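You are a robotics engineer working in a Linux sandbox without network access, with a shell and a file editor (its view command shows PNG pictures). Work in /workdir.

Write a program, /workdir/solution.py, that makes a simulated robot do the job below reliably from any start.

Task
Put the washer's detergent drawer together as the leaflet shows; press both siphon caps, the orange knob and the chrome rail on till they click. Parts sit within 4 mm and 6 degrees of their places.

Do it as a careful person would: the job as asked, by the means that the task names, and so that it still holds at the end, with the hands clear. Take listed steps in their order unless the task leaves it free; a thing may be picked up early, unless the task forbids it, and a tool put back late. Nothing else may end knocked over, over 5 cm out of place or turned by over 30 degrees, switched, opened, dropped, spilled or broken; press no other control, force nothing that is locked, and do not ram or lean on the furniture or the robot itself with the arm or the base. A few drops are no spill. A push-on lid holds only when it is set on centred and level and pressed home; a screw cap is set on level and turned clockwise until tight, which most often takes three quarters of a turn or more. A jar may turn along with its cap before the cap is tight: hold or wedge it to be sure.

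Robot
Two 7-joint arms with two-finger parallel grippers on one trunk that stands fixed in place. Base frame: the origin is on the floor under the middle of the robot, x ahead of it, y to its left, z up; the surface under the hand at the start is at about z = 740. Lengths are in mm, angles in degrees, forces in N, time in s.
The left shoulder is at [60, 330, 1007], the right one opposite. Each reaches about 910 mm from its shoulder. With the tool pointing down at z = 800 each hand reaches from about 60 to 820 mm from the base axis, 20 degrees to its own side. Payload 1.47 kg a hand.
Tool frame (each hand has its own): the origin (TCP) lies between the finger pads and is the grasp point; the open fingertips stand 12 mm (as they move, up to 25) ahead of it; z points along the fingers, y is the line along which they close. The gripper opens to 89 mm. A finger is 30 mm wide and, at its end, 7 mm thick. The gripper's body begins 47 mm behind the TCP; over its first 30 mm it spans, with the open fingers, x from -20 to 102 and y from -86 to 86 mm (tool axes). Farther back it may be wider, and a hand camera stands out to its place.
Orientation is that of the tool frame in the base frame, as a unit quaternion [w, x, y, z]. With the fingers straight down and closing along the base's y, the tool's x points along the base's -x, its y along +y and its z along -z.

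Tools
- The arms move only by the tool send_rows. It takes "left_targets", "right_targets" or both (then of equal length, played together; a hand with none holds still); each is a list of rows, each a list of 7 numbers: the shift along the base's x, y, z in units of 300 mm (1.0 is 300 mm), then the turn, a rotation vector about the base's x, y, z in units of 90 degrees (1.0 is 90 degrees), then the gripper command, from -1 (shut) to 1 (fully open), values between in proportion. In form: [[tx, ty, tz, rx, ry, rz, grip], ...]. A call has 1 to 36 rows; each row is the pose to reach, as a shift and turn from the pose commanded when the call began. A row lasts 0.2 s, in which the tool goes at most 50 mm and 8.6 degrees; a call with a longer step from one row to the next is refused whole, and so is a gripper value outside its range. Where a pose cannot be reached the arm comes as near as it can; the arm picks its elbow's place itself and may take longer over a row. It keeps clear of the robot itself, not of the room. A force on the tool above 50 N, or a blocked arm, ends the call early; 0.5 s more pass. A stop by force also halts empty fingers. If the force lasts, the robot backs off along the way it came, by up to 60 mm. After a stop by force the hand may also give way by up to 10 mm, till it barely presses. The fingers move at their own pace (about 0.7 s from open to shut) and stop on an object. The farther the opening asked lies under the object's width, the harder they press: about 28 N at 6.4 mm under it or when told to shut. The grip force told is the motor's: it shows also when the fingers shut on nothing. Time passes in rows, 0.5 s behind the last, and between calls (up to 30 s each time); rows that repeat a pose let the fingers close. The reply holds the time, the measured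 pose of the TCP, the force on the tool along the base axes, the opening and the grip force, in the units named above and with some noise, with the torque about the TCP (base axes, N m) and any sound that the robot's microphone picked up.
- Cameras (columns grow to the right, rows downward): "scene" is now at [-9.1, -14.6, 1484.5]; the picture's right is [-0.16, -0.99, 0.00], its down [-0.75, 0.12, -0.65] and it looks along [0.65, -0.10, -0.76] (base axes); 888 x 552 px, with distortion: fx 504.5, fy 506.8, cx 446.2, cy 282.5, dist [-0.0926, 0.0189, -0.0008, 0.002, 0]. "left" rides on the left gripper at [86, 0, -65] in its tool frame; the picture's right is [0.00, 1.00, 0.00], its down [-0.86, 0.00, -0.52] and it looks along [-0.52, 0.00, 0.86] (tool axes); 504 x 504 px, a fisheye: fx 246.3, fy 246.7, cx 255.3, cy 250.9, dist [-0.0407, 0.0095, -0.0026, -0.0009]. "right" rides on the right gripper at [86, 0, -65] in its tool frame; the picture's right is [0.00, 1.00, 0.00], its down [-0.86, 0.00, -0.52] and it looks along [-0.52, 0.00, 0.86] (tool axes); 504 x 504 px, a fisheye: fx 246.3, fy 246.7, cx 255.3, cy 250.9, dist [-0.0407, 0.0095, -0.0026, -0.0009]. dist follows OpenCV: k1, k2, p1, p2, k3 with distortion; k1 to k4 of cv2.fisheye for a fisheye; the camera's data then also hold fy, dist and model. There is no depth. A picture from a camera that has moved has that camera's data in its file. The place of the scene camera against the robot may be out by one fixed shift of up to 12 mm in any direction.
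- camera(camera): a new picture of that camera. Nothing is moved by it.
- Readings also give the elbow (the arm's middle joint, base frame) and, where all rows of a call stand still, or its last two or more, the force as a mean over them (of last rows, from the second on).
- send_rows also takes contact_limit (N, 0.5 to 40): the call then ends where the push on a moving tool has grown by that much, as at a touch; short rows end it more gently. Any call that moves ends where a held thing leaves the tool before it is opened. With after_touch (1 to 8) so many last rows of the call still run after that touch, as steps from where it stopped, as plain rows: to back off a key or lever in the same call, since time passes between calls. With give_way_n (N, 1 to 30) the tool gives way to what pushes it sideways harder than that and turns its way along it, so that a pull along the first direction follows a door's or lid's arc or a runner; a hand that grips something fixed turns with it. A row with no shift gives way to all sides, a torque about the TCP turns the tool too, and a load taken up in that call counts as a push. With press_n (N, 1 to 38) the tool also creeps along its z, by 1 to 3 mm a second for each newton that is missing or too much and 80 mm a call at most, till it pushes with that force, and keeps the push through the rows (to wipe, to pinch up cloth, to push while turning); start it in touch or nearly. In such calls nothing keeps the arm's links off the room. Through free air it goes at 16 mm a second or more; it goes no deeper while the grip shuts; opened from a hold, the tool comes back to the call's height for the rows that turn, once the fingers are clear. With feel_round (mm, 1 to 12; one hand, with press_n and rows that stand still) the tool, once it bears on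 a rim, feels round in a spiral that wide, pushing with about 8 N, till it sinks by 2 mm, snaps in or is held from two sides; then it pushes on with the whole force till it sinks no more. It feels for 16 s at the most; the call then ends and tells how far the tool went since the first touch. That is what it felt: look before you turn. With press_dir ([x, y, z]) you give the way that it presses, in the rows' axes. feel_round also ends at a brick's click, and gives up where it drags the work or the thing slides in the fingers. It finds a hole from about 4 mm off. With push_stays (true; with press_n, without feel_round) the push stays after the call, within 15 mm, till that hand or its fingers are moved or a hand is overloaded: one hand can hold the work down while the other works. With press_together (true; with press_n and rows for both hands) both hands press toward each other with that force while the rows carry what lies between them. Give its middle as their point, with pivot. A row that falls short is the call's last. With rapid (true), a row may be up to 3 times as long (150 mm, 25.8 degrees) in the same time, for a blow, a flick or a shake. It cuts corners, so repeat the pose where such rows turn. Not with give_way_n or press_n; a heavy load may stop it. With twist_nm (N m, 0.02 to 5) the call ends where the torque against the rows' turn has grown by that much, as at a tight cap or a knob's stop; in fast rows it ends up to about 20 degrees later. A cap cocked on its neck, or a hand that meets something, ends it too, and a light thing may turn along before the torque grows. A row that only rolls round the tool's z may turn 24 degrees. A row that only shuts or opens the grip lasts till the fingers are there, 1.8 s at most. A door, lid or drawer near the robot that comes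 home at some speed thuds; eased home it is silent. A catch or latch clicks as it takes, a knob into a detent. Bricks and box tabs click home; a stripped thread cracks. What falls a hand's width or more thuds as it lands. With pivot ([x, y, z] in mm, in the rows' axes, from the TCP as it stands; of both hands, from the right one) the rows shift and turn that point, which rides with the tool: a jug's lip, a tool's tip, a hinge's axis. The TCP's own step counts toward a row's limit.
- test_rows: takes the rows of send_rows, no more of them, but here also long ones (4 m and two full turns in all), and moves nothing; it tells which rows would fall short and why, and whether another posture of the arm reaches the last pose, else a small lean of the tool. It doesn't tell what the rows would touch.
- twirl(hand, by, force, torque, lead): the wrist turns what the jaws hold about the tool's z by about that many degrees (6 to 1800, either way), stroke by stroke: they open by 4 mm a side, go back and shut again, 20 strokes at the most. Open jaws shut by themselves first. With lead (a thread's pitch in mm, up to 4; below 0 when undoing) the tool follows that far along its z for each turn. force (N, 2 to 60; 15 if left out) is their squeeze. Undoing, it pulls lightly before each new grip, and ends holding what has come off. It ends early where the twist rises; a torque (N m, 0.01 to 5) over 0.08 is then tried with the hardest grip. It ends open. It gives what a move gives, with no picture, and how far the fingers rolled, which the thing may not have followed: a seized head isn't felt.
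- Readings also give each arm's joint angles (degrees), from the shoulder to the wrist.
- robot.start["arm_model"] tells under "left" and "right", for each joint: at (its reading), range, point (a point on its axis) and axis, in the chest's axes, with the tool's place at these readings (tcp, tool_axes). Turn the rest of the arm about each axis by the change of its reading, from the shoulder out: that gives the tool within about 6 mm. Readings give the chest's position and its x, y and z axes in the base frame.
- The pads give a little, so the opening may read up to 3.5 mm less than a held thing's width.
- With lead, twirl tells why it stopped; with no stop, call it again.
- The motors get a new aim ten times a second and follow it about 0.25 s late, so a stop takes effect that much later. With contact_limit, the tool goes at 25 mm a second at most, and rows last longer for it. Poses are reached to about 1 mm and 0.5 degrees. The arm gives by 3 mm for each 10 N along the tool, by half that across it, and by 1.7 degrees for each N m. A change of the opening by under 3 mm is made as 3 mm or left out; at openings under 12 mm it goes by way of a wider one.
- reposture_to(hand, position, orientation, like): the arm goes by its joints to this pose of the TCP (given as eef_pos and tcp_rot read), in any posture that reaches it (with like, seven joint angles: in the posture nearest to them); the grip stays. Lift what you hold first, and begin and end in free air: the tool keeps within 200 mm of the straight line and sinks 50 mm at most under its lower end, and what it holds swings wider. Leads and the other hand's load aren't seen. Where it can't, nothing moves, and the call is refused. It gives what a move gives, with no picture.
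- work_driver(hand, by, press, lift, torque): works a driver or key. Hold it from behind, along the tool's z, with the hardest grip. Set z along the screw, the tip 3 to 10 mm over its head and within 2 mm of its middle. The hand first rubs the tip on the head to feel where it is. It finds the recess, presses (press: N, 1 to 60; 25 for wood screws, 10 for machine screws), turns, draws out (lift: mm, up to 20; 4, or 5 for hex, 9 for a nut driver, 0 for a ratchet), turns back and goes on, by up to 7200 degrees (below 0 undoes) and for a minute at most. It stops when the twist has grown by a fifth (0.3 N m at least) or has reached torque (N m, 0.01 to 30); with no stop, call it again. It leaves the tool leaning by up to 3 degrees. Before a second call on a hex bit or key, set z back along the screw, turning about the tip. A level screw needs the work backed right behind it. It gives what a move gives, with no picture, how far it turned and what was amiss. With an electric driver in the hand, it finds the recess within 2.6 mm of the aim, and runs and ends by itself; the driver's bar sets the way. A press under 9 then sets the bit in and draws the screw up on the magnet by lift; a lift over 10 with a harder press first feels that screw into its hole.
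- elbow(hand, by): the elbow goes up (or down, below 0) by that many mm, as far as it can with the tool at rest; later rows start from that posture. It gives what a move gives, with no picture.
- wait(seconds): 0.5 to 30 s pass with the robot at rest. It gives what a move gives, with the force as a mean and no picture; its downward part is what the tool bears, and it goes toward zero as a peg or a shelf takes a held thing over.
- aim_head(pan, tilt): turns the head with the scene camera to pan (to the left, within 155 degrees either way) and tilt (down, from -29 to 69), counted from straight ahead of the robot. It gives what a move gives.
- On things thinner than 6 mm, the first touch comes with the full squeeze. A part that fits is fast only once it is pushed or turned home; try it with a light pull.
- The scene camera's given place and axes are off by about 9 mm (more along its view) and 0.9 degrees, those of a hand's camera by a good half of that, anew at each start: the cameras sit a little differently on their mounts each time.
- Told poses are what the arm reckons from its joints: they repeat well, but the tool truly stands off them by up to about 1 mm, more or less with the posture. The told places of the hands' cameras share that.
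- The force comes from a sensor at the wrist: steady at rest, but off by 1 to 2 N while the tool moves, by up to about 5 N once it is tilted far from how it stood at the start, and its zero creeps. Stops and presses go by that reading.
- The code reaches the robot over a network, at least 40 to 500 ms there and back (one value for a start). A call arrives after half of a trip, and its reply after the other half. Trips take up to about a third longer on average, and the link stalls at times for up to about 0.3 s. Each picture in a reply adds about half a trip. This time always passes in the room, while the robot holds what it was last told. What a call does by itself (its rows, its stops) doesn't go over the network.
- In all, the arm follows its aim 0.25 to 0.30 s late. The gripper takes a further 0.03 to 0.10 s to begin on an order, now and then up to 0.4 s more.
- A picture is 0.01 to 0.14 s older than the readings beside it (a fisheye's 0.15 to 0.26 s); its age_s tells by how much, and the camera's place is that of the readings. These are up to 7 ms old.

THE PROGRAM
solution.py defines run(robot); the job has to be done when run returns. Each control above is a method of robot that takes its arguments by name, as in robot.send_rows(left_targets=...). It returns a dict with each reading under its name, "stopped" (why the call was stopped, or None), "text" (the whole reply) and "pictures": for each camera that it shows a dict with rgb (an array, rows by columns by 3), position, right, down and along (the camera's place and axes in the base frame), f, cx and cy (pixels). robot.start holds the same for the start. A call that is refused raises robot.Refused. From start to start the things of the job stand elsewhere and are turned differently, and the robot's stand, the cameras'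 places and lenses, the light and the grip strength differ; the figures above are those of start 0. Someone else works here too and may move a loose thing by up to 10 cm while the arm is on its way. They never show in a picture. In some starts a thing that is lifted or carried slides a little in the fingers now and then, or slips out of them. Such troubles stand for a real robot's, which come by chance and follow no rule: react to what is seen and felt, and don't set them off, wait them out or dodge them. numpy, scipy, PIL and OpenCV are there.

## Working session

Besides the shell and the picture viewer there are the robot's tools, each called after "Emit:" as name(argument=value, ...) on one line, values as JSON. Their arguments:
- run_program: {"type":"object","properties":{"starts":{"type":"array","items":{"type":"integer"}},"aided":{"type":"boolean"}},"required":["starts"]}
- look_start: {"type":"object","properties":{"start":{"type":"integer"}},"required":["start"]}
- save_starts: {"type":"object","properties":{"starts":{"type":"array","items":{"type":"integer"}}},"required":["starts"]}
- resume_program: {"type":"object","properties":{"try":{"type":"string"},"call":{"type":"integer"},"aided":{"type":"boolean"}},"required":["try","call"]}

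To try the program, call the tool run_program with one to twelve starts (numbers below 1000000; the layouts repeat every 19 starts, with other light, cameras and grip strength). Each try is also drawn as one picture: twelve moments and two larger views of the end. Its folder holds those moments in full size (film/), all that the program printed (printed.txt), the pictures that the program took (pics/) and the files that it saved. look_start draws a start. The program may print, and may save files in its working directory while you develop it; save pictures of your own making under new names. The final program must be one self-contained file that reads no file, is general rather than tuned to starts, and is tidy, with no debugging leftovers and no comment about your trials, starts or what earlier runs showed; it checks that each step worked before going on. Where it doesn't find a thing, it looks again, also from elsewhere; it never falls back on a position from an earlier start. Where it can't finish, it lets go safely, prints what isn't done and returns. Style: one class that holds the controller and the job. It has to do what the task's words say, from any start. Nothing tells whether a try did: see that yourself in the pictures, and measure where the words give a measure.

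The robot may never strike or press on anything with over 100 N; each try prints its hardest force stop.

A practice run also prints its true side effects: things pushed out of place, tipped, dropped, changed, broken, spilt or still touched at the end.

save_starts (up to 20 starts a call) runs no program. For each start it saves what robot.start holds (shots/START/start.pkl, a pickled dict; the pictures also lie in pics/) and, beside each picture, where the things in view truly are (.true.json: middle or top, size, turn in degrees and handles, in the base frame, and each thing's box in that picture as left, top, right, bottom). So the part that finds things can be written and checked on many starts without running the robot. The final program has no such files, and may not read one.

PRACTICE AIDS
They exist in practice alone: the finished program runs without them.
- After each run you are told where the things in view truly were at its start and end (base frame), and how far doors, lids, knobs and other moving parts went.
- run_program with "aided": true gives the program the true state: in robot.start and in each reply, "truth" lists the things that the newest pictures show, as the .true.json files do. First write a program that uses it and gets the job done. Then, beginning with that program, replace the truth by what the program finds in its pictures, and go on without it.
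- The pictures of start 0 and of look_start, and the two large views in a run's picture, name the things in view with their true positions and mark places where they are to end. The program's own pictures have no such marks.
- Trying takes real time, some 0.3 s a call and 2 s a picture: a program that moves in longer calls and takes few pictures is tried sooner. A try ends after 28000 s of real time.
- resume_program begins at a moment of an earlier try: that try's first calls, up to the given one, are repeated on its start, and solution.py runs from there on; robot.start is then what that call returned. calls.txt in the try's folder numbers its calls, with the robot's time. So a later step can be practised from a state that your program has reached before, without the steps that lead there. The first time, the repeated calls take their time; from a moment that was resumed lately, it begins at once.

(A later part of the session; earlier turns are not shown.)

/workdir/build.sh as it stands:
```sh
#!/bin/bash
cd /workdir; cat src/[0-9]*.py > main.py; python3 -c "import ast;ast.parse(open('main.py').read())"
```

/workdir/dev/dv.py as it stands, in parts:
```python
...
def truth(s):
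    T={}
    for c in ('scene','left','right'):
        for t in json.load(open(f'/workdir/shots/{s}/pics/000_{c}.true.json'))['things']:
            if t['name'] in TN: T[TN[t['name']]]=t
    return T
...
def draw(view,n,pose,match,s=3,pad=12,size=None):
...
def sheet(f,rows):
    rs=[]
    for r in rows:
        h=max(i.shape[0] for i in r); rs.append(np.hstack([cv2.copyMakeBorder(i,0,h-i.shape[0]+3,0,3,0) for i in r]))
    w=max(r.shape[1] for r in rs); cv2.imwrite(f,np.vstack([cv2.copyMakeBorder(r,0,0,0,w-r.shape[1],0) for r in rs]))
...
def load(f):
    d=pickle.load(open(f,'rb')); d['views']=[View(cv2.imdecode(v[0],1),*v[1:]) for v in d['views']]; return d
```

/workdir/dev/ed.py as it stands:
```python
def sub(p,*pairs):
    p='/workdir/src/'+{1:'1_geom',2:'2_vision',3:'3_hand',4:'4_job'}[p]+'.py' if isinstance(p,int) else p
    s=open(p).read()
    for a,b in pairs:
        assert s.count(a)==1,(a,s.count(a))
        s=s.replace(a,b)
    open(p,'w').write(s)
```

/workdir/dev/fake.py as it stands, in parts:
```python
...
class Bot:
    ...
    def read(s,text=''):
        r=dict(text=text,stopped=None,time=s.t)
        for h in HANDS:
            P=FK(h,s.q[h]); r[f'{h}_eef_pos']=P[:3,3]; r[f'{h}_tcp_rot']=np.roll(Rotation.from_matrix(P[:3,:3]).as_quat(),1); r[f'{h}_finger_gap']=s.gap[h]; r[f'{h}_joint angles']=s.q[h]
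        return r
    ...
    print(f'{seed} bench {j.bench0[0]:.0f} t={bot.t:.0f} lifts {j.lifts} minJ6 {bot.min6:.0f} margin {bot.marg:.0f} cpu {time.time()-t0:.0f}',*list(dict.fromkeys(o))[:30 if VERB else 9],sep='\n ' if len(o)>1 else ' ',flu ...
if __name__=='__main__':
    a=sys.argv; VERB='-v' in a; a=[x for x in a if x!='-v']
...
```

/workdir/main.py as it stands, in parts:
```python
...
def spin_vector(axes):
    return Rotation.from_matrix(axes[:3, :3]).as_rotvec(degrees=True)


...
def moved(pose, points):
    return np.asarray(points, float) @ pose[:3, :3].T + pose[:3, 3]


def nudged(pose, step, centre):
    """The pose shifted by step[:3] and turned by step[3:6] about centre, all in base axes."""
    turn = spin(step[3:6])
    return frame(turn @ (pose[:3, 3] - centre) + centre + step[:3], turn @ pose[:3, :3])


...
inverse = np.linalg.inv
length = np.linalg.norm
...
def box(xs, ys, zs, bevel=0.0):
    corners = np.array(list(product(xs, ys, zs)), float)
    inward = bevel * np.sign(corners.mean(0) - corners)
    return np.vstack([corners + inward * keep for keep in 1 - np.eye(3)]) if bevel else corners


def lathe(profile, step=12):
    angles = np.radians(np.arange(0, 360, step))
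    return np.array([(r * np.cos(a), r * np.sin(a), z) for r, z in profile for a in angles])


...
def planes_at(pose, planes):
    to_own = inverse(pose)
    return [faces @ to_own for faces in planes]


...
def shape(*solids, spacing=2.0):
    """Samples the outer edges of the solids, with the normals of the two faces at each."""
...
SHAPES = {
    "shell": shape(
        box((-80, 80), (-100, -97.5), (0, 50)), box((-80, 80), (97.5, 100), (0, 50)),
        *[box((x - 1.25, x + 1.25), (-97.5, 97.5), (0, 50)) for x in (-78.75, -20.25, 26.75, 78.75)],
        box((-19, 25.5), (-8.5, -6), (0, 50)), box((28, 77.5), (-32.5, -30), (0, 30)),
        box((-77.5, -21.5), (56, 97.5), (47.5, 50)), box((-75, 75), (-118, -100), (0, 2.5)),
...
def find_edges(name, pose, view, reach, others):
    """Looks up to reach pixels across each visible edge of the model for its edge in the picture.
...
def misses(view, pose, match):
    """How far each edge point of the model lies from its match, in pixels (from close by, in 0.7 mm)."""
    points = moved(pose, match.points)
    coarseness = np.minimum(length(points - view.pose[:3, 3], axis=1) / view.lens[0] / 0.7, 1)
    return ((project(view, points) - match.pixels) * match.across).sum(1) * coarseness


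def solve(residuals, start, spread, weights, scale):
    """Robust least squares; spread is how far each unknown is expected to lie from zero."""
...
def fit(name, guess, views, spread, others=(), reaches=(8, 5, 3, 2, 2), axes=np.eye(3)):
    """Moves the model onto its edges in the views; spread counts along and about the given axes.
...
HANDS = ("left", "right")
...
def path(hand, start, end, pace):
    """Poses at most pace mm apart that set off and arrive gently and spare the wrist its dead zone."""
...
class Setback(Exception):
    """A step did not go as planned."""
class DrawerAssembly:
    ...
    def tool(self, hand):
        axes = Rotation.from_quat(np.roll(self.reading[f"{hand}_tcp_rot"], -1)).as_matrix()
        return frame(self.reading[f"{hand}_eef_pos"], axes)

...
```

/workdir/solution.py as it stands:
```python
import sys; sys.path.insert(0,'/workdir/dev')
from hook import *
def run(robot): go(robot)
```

```bash
cd /workdir && cat dev/dv.py; cat dev/dims.py | head -60
```

```text
import sys,json,glob,pickle; sys.path.insert(0,'/workdir')
from main import *
np.set_printoptions(suppress=True,precision=2,linewidth=170)
TN={'detergent drawer shell':'shell','liquid gate':'gate','drawer divider':'divider','prewash insert':'insert','softener cover':'cover','drawer front panel':'panel','blue siphon cap':'blue cap','pink siphon cap':'pink cap','release knob':'knob','chrome grip rail':'rail','drawer front tray':'right tray','drawer insert tray':'left tray'}
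def lv(png,cal=None,white=None):
    p=json.load(open(png[:-4]+'.json')); rgb=cv2.imread(png)[...,::-1].copy()
    P=frame(p['position'],Rotation.from_matrix(np.array([p['right'],p['down'],p['along']]).T).as_matrix())
    if cal is not None: P=P@frame(cal[:3],spin(cal[3:6]).T)
    v=View(rgb,P,np.array([p['f'],p['fy'],p['cx'],p['cy'],*p['dist']]),p['model']=='fisheye',None,[])
    return v._replace(white=white)
def truth(s):
    T={}
    for c in ('scene','left','right'):
        for t in json.load(open(f'/workdir/shots/{s}/pics/000_{c}.true.json'))['things']:
            if t['name'] in TN: T[TN[t['name']]]=t
    return T
def tpose(n,t):
    P=level(0,0,0,t['yaw'])
    if 'cap' in n: P=P@frame(axes=spin(Y*-90))
    return shifted(P,np.array(t['centre'])-moved(P,SHAPES[n].centre))
def draw(view,n,pose,match,s=3,pad=12,size=None):
    px=project(view,moved(pose,SHAPES[n].corners)); lo=np.clip(px.min(0)-pad,0,view.rgb.shape[1]-30).astype(int); hi=np.maximum(px.max(0)+pad,lo+20).astype(int)
    im=view.rgb[lo[1]:hi[1],lo[0]:hi[0],::-1]
    if im.size==0: return np.zeros((20,20,3),np.uint8)
    if size: s=size/max(im.shape[:2])
    im=cv2.resize(im,None,fx=s,fy=s,interpolation=cv2.INTER_CUBIC)
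    if match is not None and len(match[0]):
        r=misses(view,pose,match)
        for p,w,e in zip(project(view,moved(pose,match[0])),match[3],r):
            cv2.circle(im,tuple(np.round(((p-lo+.5)*s-.5)*8).astype(int)),8,(0,255,0) if w>.3 and abs(e)<1 else (0,0,255),-1,cv2.LINE_AA,3)
    return im
def sheet(f,rows):
    rs=[]
    for r in rows:
        h=max(i.shape[0] for i in r); rs.append(np.hstack([cv2.copyMakeBorder(i,0,h-i.shape[0]+3,0,3,0) for i in r]))
    w=max(r.shape[1] for r in rs); cv2.imwrite(f,np.vstack([cv2.copyMakeBorder(r,0,0,0,w-r.shape[1],0) for r in rs]))
def show(P): return np.r_[P[:3,3],spin_vector(P)].round(2)
def job(run,n):
    j=DrawerAssembly.__new__(DrawerAssembly); j.__dict__.update(pickle.load(open(f'/workdir/runs/{run}/state_{n}.pkl','rb'))); j.dir=f'/workdir/runs/{run}'
    for a,b in (('fallen',set()),('missed',[]),('held',None),('fitted',[])):
        if not hasattr(j,a): setattr(j,a,b)
    if not hasattr(j,'white'):
        j.white={}
        for hand in HANDS:
            px=[]
            for f in sorted(glob.glob(f'{j.dir}/pics/0[3-7]*_{hand}.png')):
                v=lv(f); v=v._replace(pose=v.pose@j.mount[hand])
                if 200<length(v.pose[:3,3]-moved(j.at['shell'],(0,0,50)))<260: px.append(pixels_of('shell',j.at['shell'],v))
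            j.white[hand]=np.median(np.vstack(px),axis=0)
    return j
def jview(j,pic,hand,gap=89,white=None):
    v=lv(f'{j.dir}/pics/{pic:03d}_{hand}.png',white=j.white[hand]); P=v.pose@inverse(CAMERA)
    return v._replace(pose=v.pose@j.mount[hand],blockers=[planes_of(moved(P,s)) for s in gripper_solids(gap)])
def load(f):
    d=pickle.load(open(f,'rb')); d['views']=[View(cv2.imdecode(v[0],1),*v[1:]) for v in d['views']]; return d
from dv import *
import main
from scipy.spatial import cKDTree
def dimfit(name,make,p0,pose,views,spread=(3,3,3,1,1,3),others=(),poses=None,free=None):
    "joint fit of dimensions and pose(s); views may be a list of lists (one pose each)"
    keys=list(p0); p=np.array([p0[k] for k in keys],float)
    groups=views if poses else [views]; poses=list(poses) if poses else [pose]
    for it,reach in enumerate((4,3,2,2,2)):
        S=make(**dict(zip(keys,p))); SHAPES[name]=S
        if 'tray' in name: main.TRAY=S
        D=[]
        for i in range(len(p)):
            q=p.copy(); q[i]+=.1; S2=make(**dict(zip(keys,q)))
            feat=lambda s:np.c_[s.points,20*(s.face_a+s.face_b)]
            j=cKDTree(feat(S2)).query(feat(S))[1]; d=S2.points[j]-S.points; d-=S.tangents*(d*S.tangents).sum(1,keepdims=True); d[length(d,axis=1)>.3]=0; D.append(d/.1)
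        D=np.array(D); tree=cKDTree(S.points)
        M=[[find_edges(name,P,v,reach,list(others)) for v in g] for P,g in zip(poses,groups)]
        I=[[tree.query(m[0])[1] if len(m[0]) else np.zeros(0,int) for m in ms] for ms in M]
        n=len(p)
        def res(x):
            out=[]
            for k,(P,g) in enumerate(zip(poses,groups)):
                Q=nudged(P,x[n+6*k:n+6*k+6],P[:3,3])
                out+=[misses(v,Q,m._replace(points=m[0]+np.tensordot(x[:n],D[:,i],1))) for v,m,i in zip(g,M[k],I[k])]
            return np.concatenate(out)
        w=np.concatenate([m[3] for ms in M for m in ms])
        x=solve(res,np.zeros(n+6*len(poses)),np.r_[np.full(n,1.),np.tile(spread,len(poses))],w,max(.6,reach/3))
        p+=x[:n]; poses=[nudged(P,x[n+6*k:n+6*k+6],P[:3,3]) for k,P in enumerate(poses)]; r=res(x)
    print(name,dict(zip(keys,p.round(2).tolist())),[show(P) for P in poses],'score',round(np.mean(w*(abs(r)<1)),2),'med',round(np.median(abs(r[w>.3])),2))
    return poses,M
```

```bash
cd /workdir && cat > dev/raw.py <<'E'
from dv import *
# raw.py name n : zoomed raw crops of the in-hand views
name=sys.argv[1]; out=[]
for d_ in sorted(glob.glob('/workdir/runs/01[6789]_*'))[int(sys.argv[2]):int(sys.argv[3])]:
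    for f in sorted(glob.glob(d_+'/meas_*.pkl'),key=lambda f:int(f.split('_')[-1][:-4])):
        d=pickle.load(open(f,'rb'))
        if d['held'][1]!=name: continue
        d=load(f); P=d['tool']@d['held'][2]
        out+=[draw(v,name,P,None,size=380,pad=14) for v in d['views']]; print(f); break
sheet('/tmp/m.png',[out[i:i+4] for i in range(0,len(out),4)])
E
python3 dev/raw.py knob 0 4
```

```text
/workdir/runs/016_start102/meas_294.pkl
/workdir/runs/016_start103/meas_266.pkl
/workdir/runs/016_start104/meas_287.pkl
/workdir/runs/016_start105/meas_279.pkl
```

View /tmp/m.png

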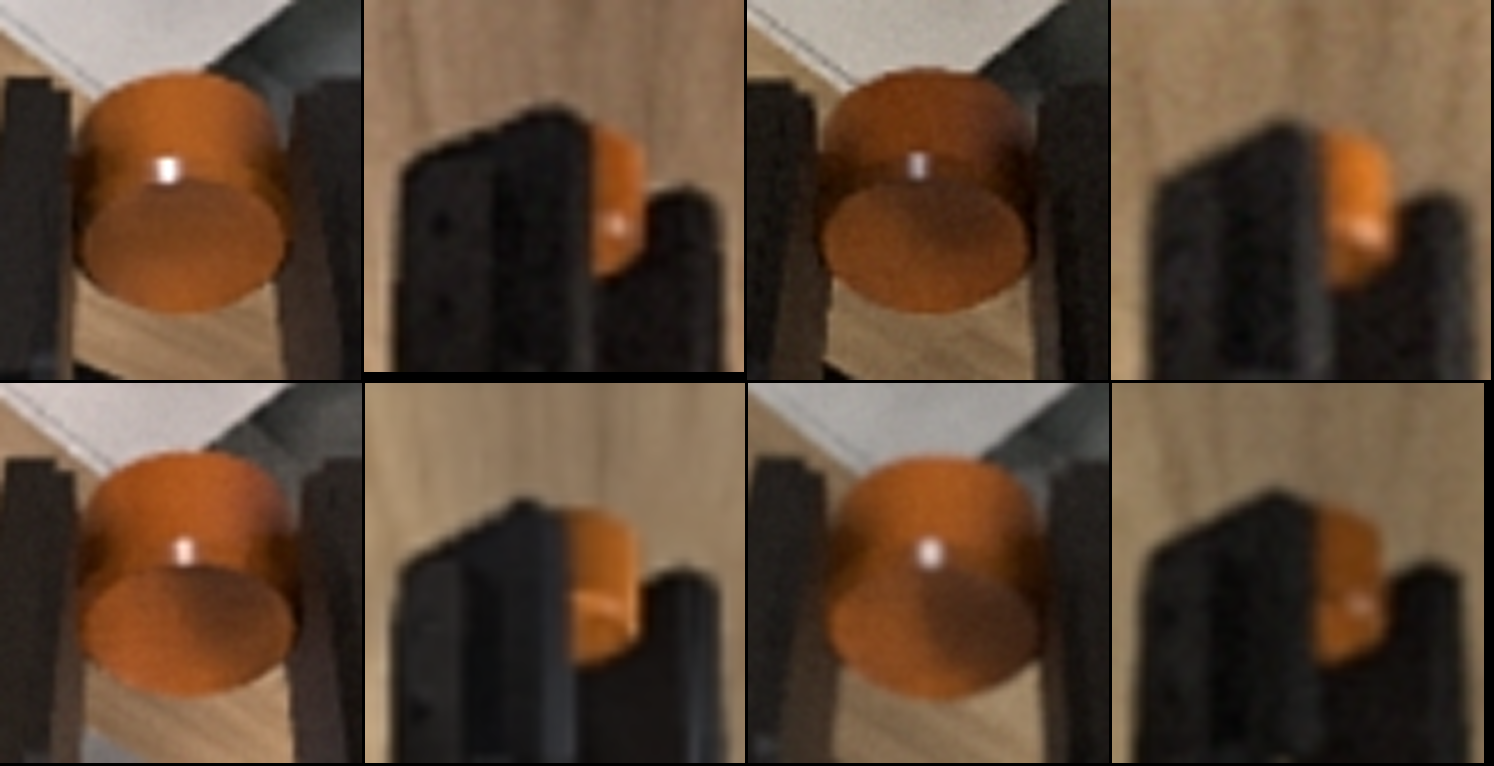

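```bash
cd /workdir && grep -h -E "close knob|hand knob|down |== knob|== panel|release" runs/01[67]_*/log.txt | awk '/== knob/{p=1} /== panel/{p=0;print ""} p' | sed -E 's/^ +[0-9]+ //; s/ +/ /g; s/== knob.*//; s/close knob.*\] /g/; s/hand knob ([0-9.]+) shell.*slid/h/; s/down True/D/; s/release.*//' | tr '\n' ' ' | sed 's/ g24/\ng24/g' | cut -c1-260; python3 - <<'E'
import sys; sys.path.insert(0,'/workdir/dev')
from dv import *
T=truth(0)
for n in('knob','cover'): print(T[n])
E
```

```text
g24 24.2 h [ 1.5 -0.5 -0.9] h [ 0.3 0. -0.5] D [ 0.5 -0.8 2.8]   
g24 24.0 h [ 0.8 -0.1 -0.5] h [ 0.4 -0.1 0. ] D [ 0.4 -0. 2.1]   
g24 24.0 h [ 0.5 0.9 -0.4] h [ 0.3 0. -0.2] D [-0. -0.7 2.4]   
g24 23.6 h [ 1.5 -0.5 -1. ] h [-0.3 -0.3 0. ] D [ 0.1 -0.6 10.1] h [0.4 0.3 0. ] D [ 0.9 -1.7 9.8] h [-0. -0.2 -0.2] down False [-0.1 1.5 3.6]   
g24 24.1 h [ 0.8 0.1 -0.5] h [ 2. 0.1 -0.2] h [-0.6 -1.1 -0.8] D [ 0.1 -0.9 9.9] h [ 0.3 0.4 -0. ] h [ 0.2 0.1 -0.3] D [ 0.8 -0.9 10.1] h [-0.1 -0.4 0.3] down False [-0.4 2. 3.5]   
g24 23.6 h [ 1.3 -0. -0.4] h [ 0.4 -0.3 -0.3] h [ 0. 0.3 -0.1] D [ 0.7 -0. 6.5]   
g24 23.6 h [ 1.5 -0.9 -0.9] h [0.8 0.2 0.1] D [-0.1 -0.2 1.1]   
g24 23.5 h [ 1.1 0.7 -0.4] h [-0.1 -0.8 0.2] D [1. 0.3 5.9]   
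g24 24.1 h [ 1. 0.1 -0.9] h [ 1.6 -0.2 -0.7] h [-0.3 -0.1 -0.1] D [-0. -1. 10.2] h [-0. 0.1 0.4] D [ 0.1 -1.2 9.1] h [-0.4 0.6 -0.1] down False [0.1 0.4 2.7]   
g24 23.9 h [ 0.6 0.3 -0.6] h [ 0.9 -0.6 -0.5] D [ 1.2 -0.2 2.6]   
g24 23.6 h [ 1.3 -0.3 -0.6] h [ 1. -0.2 -0.3] h [ 0.2 -0.1 0. ] D [ 1. -0.4 2.5]   
g24 23.6 h [ 1.1 -0. -1.5] h [ 0.8 -0.4 -0.6] D [ 0.9 -0.2 2.5]   
{'name': 'release knob', 'centre': [617.0, 299.0, 752.0], 'size': [24.0, 24.0, 16.0], 'yaw': -97.0, 'tilt': 0, 'foot_top_z': [744.0, 759.0], 'box': [479, 251, 489, 263]}
{'name': 'softener cover', 'centre': [594.0, -383.0, 756.0], 'size': [49.0, 92.0, 25.0], 'yaw': -9.0, 'tilt': 0, 'foot_top_z': [744.0, 769.0], 'box': [109, 224, 165, 262]}
```

```bash
cd /workdir && cat > dev/kb.py <<'E'
from dv import *
import main
name=sys.argv[1]
D=[]
for d_ in sorted(glob.glob('/workdir/runs/01[6789]_*')):
    for f in sorted(glob.glob(d_+'/meas_*.pkl'),key=lambda f:int(f.split('_')[-1][:-4])):
        d=pickle.load(open(f,'rb'))
        if d['held'][1]!=name: continue
        D.append(load(f)); break
def ev(tag,sel,sp):
    o=[]
    for d in D:
        hand,_,held,w=d['held']; tool=d['tool']; i=HANDS.index(hand)
        planes=[fc for n,p in d['at'].items() if 'tray' not in n for fc in planes_at(p,SHAPES[n].planes)]
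        vs=[d['views'][(i+k)%2] for k in sel]
        r=fit(name,tool@held,vs,sp,planes,axes=tool[:3,:3]); H=inverse(tool)@r.pose
        ms=[np.average(misses(v,r.pose,m),weights=m.weights+1e-6) for v,m in zip(vs,r.matches)]
        o.append(np.r_[r.score,(H-held)[:3,3],spin_vector(H@inverse(held))[1],ms,[m.weights.sum() for m in r.matches]])
    o=np.array(o); print(tag,len(o),o.mean(0),o.std(0))
if __name__=='__main__':
    ev('both',(0,1),(4,1,4,.04,3,.04))
    ev('holder',(0,),(4,1,4,.04,3,.04))
    ev('holder z',(0,),(4,1,.03,.04,.03,.04))
    ev('fixed',(0,1),(.01,.01,.01,.01,.01,.01))
E
python3 dev/kb.py knob;python3 dev/kb.py cover
```

```text
both 18 [ 0.75  1.03 -0.   -0.69  1.03  0.28 -0.4  32.16 18.95] [0.06 0.43 0.43 0.28 0.45 0.08 0.11 3.39 2.09]
holder 18 [ 0.78 -0.47  0.08  0.74  0.1   0.03 33.47] [0.05 0.54 0.4  0.51 0.19 0.02 3.34]
holder z 18 [ 0.78  0.26  0.13  0.    0.    0.16 32.75] [0.05 0.31 0.4  0.   0.   0.1  3.37]
fixed 18 [ 0.65  0.    0.    0.    0.    0.15 -0.03 33.45 20.06] [0.1  0.   0.   0.   0.   0.11 0.24 4.2  2.01]
both 18 [ 0.57 -0.19  0.01 -0.59  5.62  0.25  0.38 80.3  99.79] [0.06 0.62 0.72 0.58 2.94 0.1  0.11 9.92 8.41]
holder 18 [ 0.71 -2.45 -0.27  1.11  1.84  0.04 99.52] [ 0.1   0.8   0.6   0.35  1.19  0.04 14.56]
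holder z 18 [ 0.59 -2.31 -0.45  0.01 -0.    0.26 88.86] [0.06 0.71 0.49 0.   0.   0.08 7.56]
fixed 18 [  0.44  -0.    -0.    -0.     0.     0.28   0.51  52.97 109.14] [ 0.06  0.    0.    0.    0.    0.25  0.19 12.9  10.14]
```

```bash
cd /workdir && python3 dev/raw.py cover 0 4
```

```text
/workdir/runs/016_start102/meas_259.pkl
/workdir/runs/016_start103/meas_237.pkl
/workdir/runs/016_start104/meas_251.pkl
/workdir/runs/016_start105/meas_243.pkl
```

View /tmp/m.png

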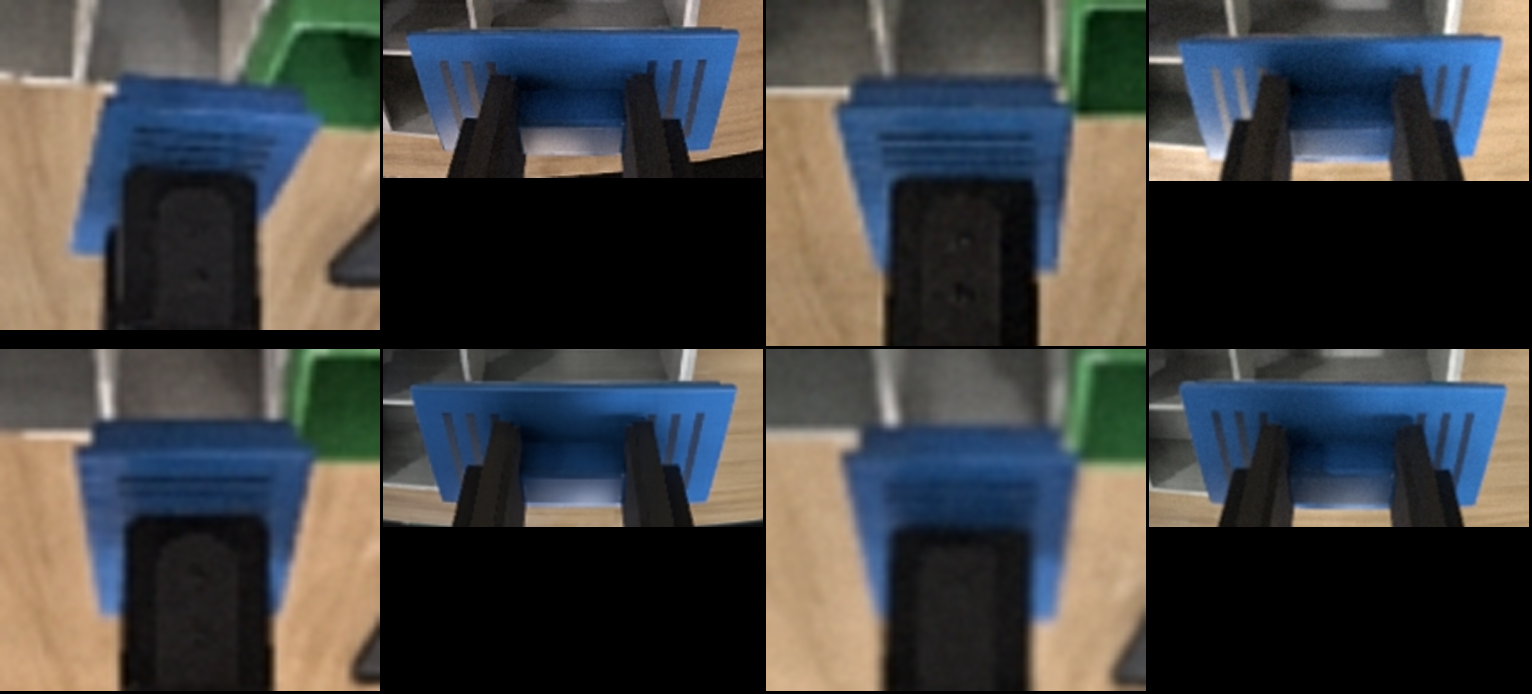

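```bash
cd /workdir && cat > dev/dim2.py <<'E'
from dv import *
import main
from scipy.spatial import cKDTree
def data(name):
    D=[]
    for d_ in sorted(glob.glob('/workdir/runs/01[6789]_*')):
        for f in sorted(glob.glob(d_+'/meas_*.pkl'),key=lambda f:int(f.split('_')[-1][:-4])):
            d=pickle.load(open(f,'rb'))
            if d['held'][1]!=name: continue
            D.append(load(f)); break
    return D
def dimfit(name,make,p0,D,spread,ps=1.):
    keys=list(p0); p=np.array([p0[k] for k in keys],float); n=len(p); xs=np.zeros((len(D),6)); spread=np.array(spread,float)
    base=[d['tool']@d['held'][2] for d in D]; AX=[d['tool'][:3,:3] for d in D]
    PL=[[fc for m,q in d['at'].items() if 'tray' not in m for fc in planes_at(q,SHAPES[m].planes)] for d in D]
    pose=lambda k,x:nudged(base[k],np.r_[AX[k]@x[:3],AX[k]@x[3:]],moved(base[k],SHAPES[name].centre))
    for it,reach in enumerate((6,4,3,2,2,2)):
        S=make(**dict(zip(keys,p))); SHAPES[name]=S; G=[]
        for i in range(n):
            q=p.copy(); q[i]+=.1; S2=make(**dict(zip(keys,q))); feat=lambda s:np.c_[s.points,20*(s.face_a+s.face_b)]
            j=cKDTree(feat(S2)).query(feat(S))[1]; d=S2.points[j]-S.points; d-=S.tangents*(d*S.tangents).sum(1,keepdims=True); d[length(d,axis=1)>.3]=0; G.append(d/.1)
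        G=np.array(G); tree=cKDTree(S.points)
        M=[[find_edges(name,pose(k,xs[k]),v,reach,PL[k]) for v in d['views']] for k,d in enumerate(D)]
        I=[[tree.query(m[0])[1] if len(m[0]) else np.zeros(0,int) for m in ms] for ms in M]
        def res(x):
            out=[]
            for k,d in enumerate(D):
                Q=pose(k,x[n+6*k:n+6*k+6]); out+=[misses(v,Q,m._replace(points=m[0]+np.tensordot(x[:n],G[:,i],1))) for v,m,i in zip(d['views'],M[k],I[k])]
            return np.concatenate(out)
        w=np.concatenate([m[3] for ms in M for m in ms])
        x=solve(res,np.r_[np.zeros(n),xs.ravel()],np.r_[np.full(n,ps),np.tile(spread,len(D))],w,max(.6,reach/3)); p+=x[:n]; xs=x[n:].reshape(-1,6); r=res(x)
    print(name,dict(zip(keys,p.round(2).tolist())),'\n mean',xs.mean(0),'std',xs.std(0),'score',round(np.mean(w*(abs(r)<1)),2),'med',round(np.median(abs(r[w>.3])),2))
if __name__=='__main__':
    if sys.argv[1]=='cover':
        dimfit('cover',lambda px,py,z0,hx,hy,z1,z2,tx,ty,z3:shape(box((-px,px),(-py,py),(z0,z1)),box((-hx,hx),(-hy,hy),(z1,z2)),box((-tx,tx),(-ty,ty),(z2,z3),1)),dict(px=21,py=43,z0=0,hx=24.3,hy=46,z1=9,z2=11.4,tx=7,ty=15,z3=25),data('cover')[:12],(.15,.15,.05,.02,.03,.02),.5)
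    else:
        dimfit('knob',lambda r0,r,z0,z1,z2,r3,z3:shape(lathe([(r0,z0),(r,z1),(r,z2),(r3,z3)])),dict(r0=11.5,r=12,z0=0,z1=1.5,z2=13.8,r3=10,z3=16),data('knob'),(.15,.15,.05,.02,.03,.02),.5)
E
(python3 dev/dim2.py cover & python3 dev/dim2.py knob; wait)
```

```text
cover {'px': 20.49, 'py': 44.96, 'z0': 2.7, 'hx': 23.7, 'hy': 45.51, 'z1': 7.74, 'z2': 11.21, 'tx': 8.47, 'ty': 13.75, 'z3': 25.59} 
 mean [-0.11 -0.2  -0.    0.   -0.    0.  ] std [0.38 0.23 0.03 0.   0.   0.  ] score 0.88 med 0.34
knob {'r0': 11.85, 'r': 11.91, 'z0': 0.2, 'z1': 2.4, 'z2': 13.86, 'r3': 6.75, 'z3': 18.53} 
 mean [ 0.07 -0.   -0.   -0.    0.   -0.  ] std [0.07 0.09 0.01 0.   0.   0.  ] score 0.73 med 0.44
```

```bash
cd /workdir && python3 - <<'E'
import sys; sys.path.insert(0,'dev')
from ed import sub
sub(1,("""shape(box((-21, 21), (-43, 43), (0, 9)), box((-24.3, 24.3), (-46, 46), (9, 11.4)),
                   box((-7, 7), (-15, 15), (11.4, 25), 1)),""","""shape(box((-20.5, 20.5), (-44, 44), (2.5, 7.8)), box((-23.8, 23.8), (-45.6, 45.6), (7.8, 11.2)),
                   box((-7.5, 7.5), (-14.5, 14.5), (11.2, 25.3), 1), box((-15, 15), (-38, 38), (0, 2.5))),"""))
E
./build.sh; cat > /tmp/t.py <<'E'
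import sys; sys.path.insert(0,'/workdir/dev')
from kb import *
print(name)
ev('both',(0,1),(4,1,4,.04,3,.04))
ev('zlock',(0,1),(4,1,.05,.04,3,.04))
ev('zslock',(0,1),(4,1,.05,.04,.05,.04))
E
for n in cover knob; do python3 /tmp/t.py $n; done
```

```text
cover
both 18 [  0.88  -0.24  -0.28   0.18   0.01  -0.03   0.1  151.14 122.57] [0.02 0.73 0.58 0.26 0.31 0.06 0.11 9.41 5.5 ]
zlock 18 [  0.88  -0.19  -0.31   0.01  -0.11   0.     0.1  151.34 122.44] [ 0.04  0.74  0.56  0.02  0.42  0.07  0.1  10.1   5.58]
zslock 18 [  0.88  -0.16  -0.31   0.01  -0.    -0.01   0.1  150.97 121.98] [ 0.03  0.75  0.57  0.02  0.    0.06  0.11 10.3   5.57]
knob
both 18 [ 0.75  1.03 -0.   -0.69  1.03  0.28 -0.4  32.16 18.95] [0.06 0.43 0.43 0.28 0.45 0.08 0.11 3.39 2.09]
zlock 18 [ 0.7   0.36  0.07 -0.01  0.35  0.17 -0.17 33.16 19.21] [0.07 0.34 0.41 0.   0.36 0.1  0.22 3.12 2.73]
zslock 18 [ 0.71  0.32  0.06 -0.01  0.    0.17 -0.16 33.04 19.28] [0.07 0.33 0.42 0.   0.   0.1  0.23 3.14 2.51]
```

```bash
cd /workdir && python3 - <<'E'
import sys; sys.path.insert(0,'dev')
from ed import sub
sub(1,("""shape(box((-20.5, 20.5), (-44, 44), (2.5, 7.8)), box((-23.8, 23.8), (-45.6, 45.6), (7.8, 11.2)),
                   box((-7.5, 7.5), (-14.5, 14.5), (11.2, 25.3), 1), box((-15, 15), (-38, 38), (0, 2.5))),""",
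"""shape(np.vstack([box((-17, 17), (-40, 40), (0,)), box((-20.5, 20.5), (-44, 44), (2.5, 7.8))]),
                   box((-23.8, 23.8), (-45.6, 45.6), (7.8, 11.2)), box((-7.5, 7.5), (-14.5, 14.5), (11.2, 25.3), 1)),"""))
sub(4,("""            raise Setback(f"the {name} is not to be made out in the hand")
""","""            raise Setback(f"the {name} is not to be made out in the hand")
        if held[2, 2] < -0.95 and length((found.pose - tool @ held)[:3, 3]) < 2.5:
            # It has not slid, so the grasp from above tells its height better than the pictures do.
            found = fit(name, tool @ held, views, (4, 1, 0.05, 0.04, 3, 0.04), self.planes(), axes=tool[:3, :3])
"""))
E
./build.sh; python3 /tmp/t.py cover; cat > dev/loc.py <<'E'
"locate stats for a part from the saved logs"
import sys,re,glob,numpy as np
for n in sys.argv[2:]:
    s=[float(m.group(1)) for f in glob.glob(f'/workdir/runs/{sys.argv[1]}*/log.txt') for m in re.finditer(rf'locate {n} ([0-9.]+)',open(f).read())]
    print(n,len(s),np.percentile(s,[0,10,50,90]).round(2))
E
python3 dev/loc.py '01[67]' cover knob rail panel insert gate divider 'blue cap' 'pink cap'; ls runs/017_start100/pics | wc -l; grep -E "locate cover" runs/017_start100/log.txt; grep -n camera runs/017_start100/calls.txt | head -3;  ls runs/017_start100/pics | head
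```

```text
cover
both 18 [  0.88  -0.23  -0.27   0.11  -0.04  -0.02   0.13 150.7  125.45] [0.03 0.73 0.58 0.26 0.29 0.06 0.11 9.79 5.6 ]
zlock 18 [  0.88  -0.18  -0.3    0.01  -0.1    0.     0.12 151.47 125.48] [ 0.03  0.74  0.56  0.02  0.4   0.07  0.1  10.21  5.56]
zslock 18 [  0.88  -0.16  -0.29   0.01  -0.    -0.01   0.13 151.02 124.98] [ 0.03  0.75  0.57  0.02  0.    0.06  0.11 10.24  5.61]
cover 26 [0.67 0.78 0.97 0.98]
knob 24 [0.89 0.93 0.95 0.95]
rail 26 [0.68 0.72 0.83 0.9 ]
panel 57 [0.65 0.72 0.81 0.87]
insert 35 [0.3  0.64 0.81 0.97]
gate 27 [0.7  0.73 0.86 0.91]
divider 38 [0.51 0.56 0.71 0.88]
blue cap 33 [0.71 0.74 0.92 0.97]
pink cap 47 [0.   0.   0.84 0.95]
190
  247 locate cover 0.98 [ 651.  -402.2  756.8] x175 z65 tilt0
  250 locate cover 0.99 [ 651.4 -402.2  756.5] x175 z120 tilt0
6:6 15.2 s camera
8:8 23.9 s camera
12:12 35.1 s camera
000_left.json
000_left.png
000_right.json
000_right.png
000_scene.json
000_scene.png
008_scene.json
008_scene.png
011_right.json
011_right.png
```

```bash
cd /workdir && cp solution.py dev/wrapper.py && cp main.py solution.py
```

```text
(no output)
```

Emit:
run_program(starts=[113,114,115,116,117,127])

```text
start 113: the program ran to its end; ended at 1272 s after 662 calls; force stops 0; side effects: none; picture: runs/018_start113/film.png
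truly, at the start (base frame, mm): detergent drawer shell middle [603.0, -22.0, 769.0], turned -109.0 degrees; liquid gate middle [673.0, 187.0, 775.0], turned -95.0 degrees; drawer divider middle [683.0, 307.0, 775.0], turned -95.0 degrees; prewash insert middle [562.0, -224.0, 773.0], turned -90.0 degrees; softener cover middle [562.0, -359.0, 756.0], turned 0.0 degrees; drawer front panel middle [695.0, -294.0, 782.0], turned -90.0 degrees; blue siphon cap middle [526.0, 270.0, 757.0], turned 57.0 degrees; pink siphon cap middle [566.0, 183.0, 757.0], turned -136.0 degrees; release knob middle [574.0, 326.0, 752.0], turned -95.0 degrees; chrome grip rail middle [632.0, -294.0, 751.0], turned -90.0 degrees; drawer front tray middle [617.0, -294.0, 749.0], turned -90.0 degrees
truly, at the end (base frame, mm): detergent drawer shell middle [397.0, -20.0, 769.0], turned -1.0 degrees; liquid gate middle [220.0, 5.0, 771.0], turned 153.0 degrees; drawer divider middle [682.0, 307.0, 775.0], turned -95.0 degrees; prewash insert middle [562.0, -224.0, 773.0], turned -90.0 degrees; softener cover middle [562.0, -359.0, 756.0], turned 0.0 degrees; drawer front panel middle [695.0, -294.0, 782.0], turned -90.0 degrees; blue siphon cap middle [401.0, 49.0, 779.0], turned -15.0 degrees; pink siphon cap middle [450.0, 48.0, 779.0], turned 11.0 degrees; release knob middle [574.0, 326.0, 752.0], turned -95.0 degrees; chrome grip rail middle [632.0, -294.0, 751.0], turned -90.0 degrees; drawer front tray middle [617.0, -294.0, 749.0], turned -90.0 degrees; drawer insert tray middle [618.0, 252.0, 749.0], turned -95.0 degrees; hand towel middle [566.0, -709.0, 1173.0], its own corners [[445.0, -712.0, 1045.0], [684.0, -719.0, 1047.0], [682.0, -696.0, 1055.0], [448.0, -701.0, 1056.0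]], 6% lying open
Setback: the gate slipped out of the fingers.
Setback: the gate is not to be seen.
Setback: the gate is not to be seen.
Setback: the gate is gone from where it was.
Setback: the gate is gone from where it was.
Setback: the gate is not to be seen.
Setback: the gate is not to be seen.
Setback: the gate is not to be seen.
Setback: the gate is gone from where it was.
Setback: the gate is gone from where it was.
Setback: the gate is gone from where it was.
Setback: the gate is gone from where it was.
Not done: gate, divider, insert, cover, knob, panel, rail.

start 114: the program ran to its end; ended at 853 s after 449 calls; force stops 0; side effects: none; picture: runs/018_start114/film.png
truly, at the start (base frame, mm): detergent drawer shell middle [677.0, -59.0, 769.0], turned -78.0 degrees; liquid gate middle [710.0, 157.0, 775.0], turned -97.0 degrees; drawer divider middle [725.0, 276.0, 775.0], turned -97.0 degrees; prewash insert middle [614.0, -249.0, 773.0], turned -99.0 degrees; softener cover middle [594.0, -383.0, 756.0], turned -9.0 degrees; drawer front panel middle [736.0, -338.0, 782.0], turned -99.0 degrees; blue siphon cap middle [664.0, 208.0, 757.0], turned -72.0 degrees; pink siphon cap middle [549.0, 155.0, 757.0], turned 85.0 degrees; release knob middle [617.0, 299.0, 752.0], turned -97.0 degrees; chrome grip rail middle [673.0, -329.0, 751.0], turned -99.0 degrees; drawer insert tray middle [658.0, 223.0, 749.0], turned -97.0 degrees; drawer front tray middle [658.0, -327.0, 749.0], turned -99.0 degrees
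truly, at the end (base frame, mm): detergent drawer shell middle [375.0, -14.0, 769.0], turned 0.0 degrees; liquid gate middle [326.0, -10.0, 775.0], turned 0.0 degrees; drawer divider middle [428.0, 6.0, 775.0], turned 0.0 degrees; prewash insert middle [428.0, -71.0, 773.0], turned 0.0 degrees; softener cover middle [379.0, -58.0, 794.0], turned -1.0 degrees; drawer front panel middle [376.0, -124.0, 782.0], turned 180.0 degrees; blue siphon cap middle [378.0, 55.0, 779.0], turned -2.0 degrees; pink siphon cap middle [428.0, 55.0, 779.0], turned -11.0 degrees; release knob middle [326.0, 72.0, 798.0], turned -39.0 degrees; chrome grip rail middle [376.0, -120.0, 822.0], turned 0.0 degrees; drawer front tray middle [658.0, -326.0, 749.0], turned -99.0 degrees; drawer insert tray middle [658.0, 223.0, 749.0], turned -97.0 degrees
Setback: the panel slipped out of the fingers.
The drawer is put together.

start 115: the program ran to its end; ended at 882 s after 401 calls; force stops 0; side effects: none; picture: runs/018_start115/film.png
truly, at the start (base frame, mm): detergent drawer shell middle [604.0, -41.0, 769.0], turned -75.0 degrees; liquid gate middle [662.0, 162.0, 775.0], turned -86.0 degrees; drawer divider middle [655.0, 281.0, 775.0], turned -86.0 degrees; prewash insert middle [557.0, -243.0, 773.0], turned -85.0 degrees; softener cover middle [568.0, -378.0, 756.0], turned 5.0 degrees; drawer front panel middle [696.0, -302.0, 782.0], turned -85.0 degrees; blue siphon cap middle [501.0, 221.0, 757.0], turned 78.0 degrees; pink siphon cap middle [563.0, 137.0, 757.0], turned 114.0 degrees; release knob middle [544.0, 285.0, 752.0], turned -86.0 degrees; chrome grip rail middle [633.0, -307.0, 751.0], turned -85.0 degrees; drawer front tray middle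 [618.0, -308.0, 749.0], turned -85.0 degrees; drawer insert tray middle [598.0, 218.0, 749.0], turned -86.0 degrees; detergent drawer leaflet middle [882.0, -143.0, 873.0], turned -95.0 degrees
truly, at the end (base frame, mm): detergent drawer shell middle [334.0, -10.0, 769.0], turned 0.0 degrees; liquid gate middle [284.0, -6.0, 775.0], turned 0.0 degrees; drawer divider middle [386.0, 11.0, 775.0], turned 0.0 degrees; prewash insert middle [386.0, -66.0, 773.0], turned 0.0 degrees; softener cover middle [337.0, -54.0, 794.0], turned 0.0 degrees; drawer front panel middle [336.0, -120.0, 782.0], turned -180.0 degrees; blue siphon cap middle [337.0, 59.0, 779.0], turned -16.0 degrees; pink siphon cap middle [386.0, 59.0, 779.0], turned -11.0 degrees; release knob middle [284.0, 76.0, 798.0], turned -33.0 degrees; chrome grip rail middle [336.0, -116.0, 822.0], turned 0.0 degrees; drawer front tray middle [618.0, -308.0, 749.0], turned -85.0 degrees; drawer insert tray middle [602.0, 215.0, 749.0], turned -84.0 degrees; hand towel middle [566.0, -709.0, 1173.0], its own corners [[445.0, -712.0, 1045.0], [684.0, -719.0, 1047.0], [682.0, -696.0, 1055.0], [448.0, -701.0, 1056.0]], 6% lying open
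Setback: the panel slipped out of the fingers.
The drawer is put together.

start 116: the program ran to its end; ended at 662 s after 365 calls; force stops 0; side effects: none; picture: runs/018_start116/film.png
truly, at the start (base frame, mm): detergent drawer shell middle [622.0, 39.0, 769.0], turned -97.0 degrees; liquid gate middle [673.0, 256.0, 775.0], turned -90.0 degrees; drawer divider middle [674.0, 376.0, 775.0], turned -90.0 degrees; prewash insert middle [545.0, -158.0, 773.0], turned -84.0 degrees; softener cover middle [558.0, -292.0, 756.0], turned 6.0 degrees; drawer front panel middle [685.0, -214.0, 782.0], turned -84.0 degrees; blue siphon cap middle [616.0, 255.0, 757.0], turned 47.0 degrees; pink siphon cap middle [636.0, 361.0, 757.0], turned 83.0 degrees; release knob middle [564.0, 387.0, 752.0], turned -90.0 degrees; chrome grip rail middle [621.0, -221.0, 751.0], turned -84.0 degrees; drawer insert tray middle [613.0, 316.0, 749.0], turned -90.0 degrees; drawer front tray middle [606.0, -222.0, 749.0], turned -84.0 degrees
truly, at the end (base frame, mm): detergent drawer shell middle [353.0, -11.0, 769.0], turned -1.0 degrees; liquid gate middle [304.0, -6.0, 775.0], turned -1.0 degrees; drawer divider middle [406.0, 9.0, 775.0], turned -1.0 degrees; prewash insert middle [405.0, -68.0, 773.0], turned -1.0 degrees; softener cover middle [356.0, -54.0, 794.0], turned -1.0 degrees; drawer front panel middle [352.0, -113.0, 782.0], turned -1.0 degrees; blue siphon cap middle [357.0, 58.0, 779.0], turned 9.0 degrees; pink siphon cap middle [406.0, 57.0, 779.0], turned -13.0 degrees; release knob middle [304.0, 75.0, 798.0], turned -49.0 degrees; chrome grip rail middle [352.0, -117.0, 822.0], turned -1.0 degrees; hand towel middle [566.0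, -609.0, 1173.0], its own corners [[445.0, -612.0, 1045.0], [684.0, -619.0, 1047.0], [682.0, -596.0, 1055.0], [448.0, -601.0, 1056.0]], 6% lying open; drawer insert tray middle [614.0, 316.0, 749.0], turned -90.0 degrees; drawer front tray middle [606.0, -222.0, 749.0], turned -85.0 degrees
The drawer is put together.

start 117: the program ran to its end; ended at 793 s after 414 calls; force stops 0; side effects: none; picture: runs/018_start117/film.png
truly, at the start (base frame, mm): detergent drawer shell middle [597.0, -19.0, 769.0], turned -82.0 degrees; liquid gate middle [668.0, 171.0, 775.0], turned -86.0 degrees; drawer divider middle [660.0, 290.0, 775.0], turned -86.0 degrees; prewash insert middle [550.0, -208.0, 773.0], turned -84.0 degrees; softener cover middle [565.0, -342.0, 756.0], turned 6.0 degrees; drawer front panel middle [690.0, -263.0, 782.0], turned -84.0 degrees; blue siphon cap middle [624.0, 131.0, 757.0], turned 168.0 degrees; pink siphon cap middle [589.0, 179.0, 757.0], turned -123.0 degrees; release knob middle [550.0, 294.0, 752.0], turned -86.0 degrees; chrome grip rail middle [627.0, -270.0, 751.0], turned -84.0 degrees; drawer front tray middle [612.0, -272.0, 749.0], turned -84.0 degrees
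truly, at the end (base frame, mm): detergent drawer shell middle [345.0, -7.0, 769.0], turned 0.0 degrees; liquid gate middle [296.0, -3.0, 775.0], turned 0.0 degrees; drawer divider middle [398.0, 13.0, 775.0], turned 0.0 degrees; prewash insert middle [397.0, -63.0, 773.0], turned -1.0 degrees; softener cover middle [348.0, -51.0, 794.0], turned -1.0 degrees; drawer front panel middle [345.0, -109.0, 782.0], turned 0.0 degrees; blue siphon cap middle [349.0, 62.0, 779.0], turned -12.0 degrees; pink siphon cap middle [398.0, 62.0, 779.0], turned -12.0 degrees; release knob middle [296.0, 80.0, 798.0], turned -36.0 degrees; chrome grip rail middle [345.0, -113.0, 822.0], turned 0.0 degrees; drawer front tray middle [612.0, -272.0, 749.0], turned -84.0 degrees; drawer insert tray middle [603.0, 230.0, 749.0], turned -89.0 degrees; hand towel middle [566.0, -709.0, 1173.0], its own corners [[445.0, -712.0, 1045.0], [684.0, -719.0, 1047.0], [682.0, -696.0, 1055.0], [448.0, -701.0, 1056.0]], 6% lying open
Setback: the fingers met something on the way to the pink cap.
The drawer is put together.

start 127: the program ran to its end; ended at 778 s after 385 calls; force stops 0; side effects: none; picture: runs/018_start127/film.png
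truly, at the start (base frame, mm): detergent drawer shell middle [648.0, 76.0, 769.0], turned -90.0 degrees; liquid gate middle [738.0, 261.0, 775.0], turned -86.0 degrees; drawer divider middle [730.0, 381.0, 775.0], turned -86.0 degrees; prewash insert middle [605.0, -121.0, 773.0], turned -84.0 degrees; softener cover middle [618.0, -256.0, 756.0], turned 6.0 degrees; drawer front panel middle [745.0, -177.0, 782.0], turned -84.0 degrees; blue siphon cap middle [598.0, 344.0, 757.0], turned -179.0 degrees; pink siphon cap middle [680.0, 325.0, 757.0], turned 90.0 degrees; release knob middle [620.0, 384.0, 752.0], turned -86.0 degrees; chrome grip rail middle [681.0, -184.0, 751.0], turned -84.0 degrees
truly, at the end (base frame, mm): detergent drawer shell middle [400.0, -12.0, 769.0], turned -1.0 degrees; liquid gate middle [351.0, -8.0, 775.0], turned -1.0 degrees; drawer divider middle [453.0, 8.0, 775.0], turned -1.0 degrees; prewash insert middle [452.0, -69.0, 773.0], turned 1.0 degrees; softener cover middle [403.0, -55.0, 794.0], turned -1.0 degrees; drawer front panel middle [400.0, -114.0, 782.0], turned -1.0 degrees; blue siphon cap middle [404.0, 57.0, 779.0], turned -15.0 degrees; pink siphon cap middle [454.0, 56.0, 779.0], turned 10.0 degrees; release knob middle [352.0, 74.0, 798.0], turned -49.0 degrees; chrome grip rail middle [400.0, -118.0, 822.0], turned -1.0 degrees; hand towel middle [616.0, -609.0, 1173.0], its own corners [[495.0, -612.0, 1045.0], [734.0, -619.0, 1047.0], [732.0, -596.0, 1055.0], [498.0, -601.0, 1056.0]], 6% lying open; drawer insert tray middle [677.0, 314.0, 749.0], turned -84.0 degrees; drawer front tray middle [666.0, -185.0, 749.0], turned -84.0 degrees
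The drawer is put together.
```

```bash
cd /workdir; ls runs/018_start114 runs/018_start114/film; tail -5 runs/018_start114/calls.txt; grep -n -i -E "slip|left the" runs/018_start11[345]/*.txt | head
```

```text
runs/018_start114:
calls.txt
film
film.png
pics
printed.txt
solution.py

runs/018_start114/film:
00_0s.png
01_35s.png
02_59s.png
03_100s.png
04_151s.png
05_193s.png
06_281s.png
07_349s.png
08_479s.png
09_663s.png
10_735s.png
11_853s.png
445 844.2 s send_rows
446 847.2 s send_rows
447 848.2 s reposture_to
448 850.5 s send_rows
449 852.6 s reposture_to
runs/018_start113/printed.txt:1:Setback: the gate slipped out of the fingers.
runs/018_start114/printed.txt:1:Setback: the panel slipped out of the fingers.
runs/018_start115/printed.txt:1:Setback: the panel slipped out of the fingers.
```

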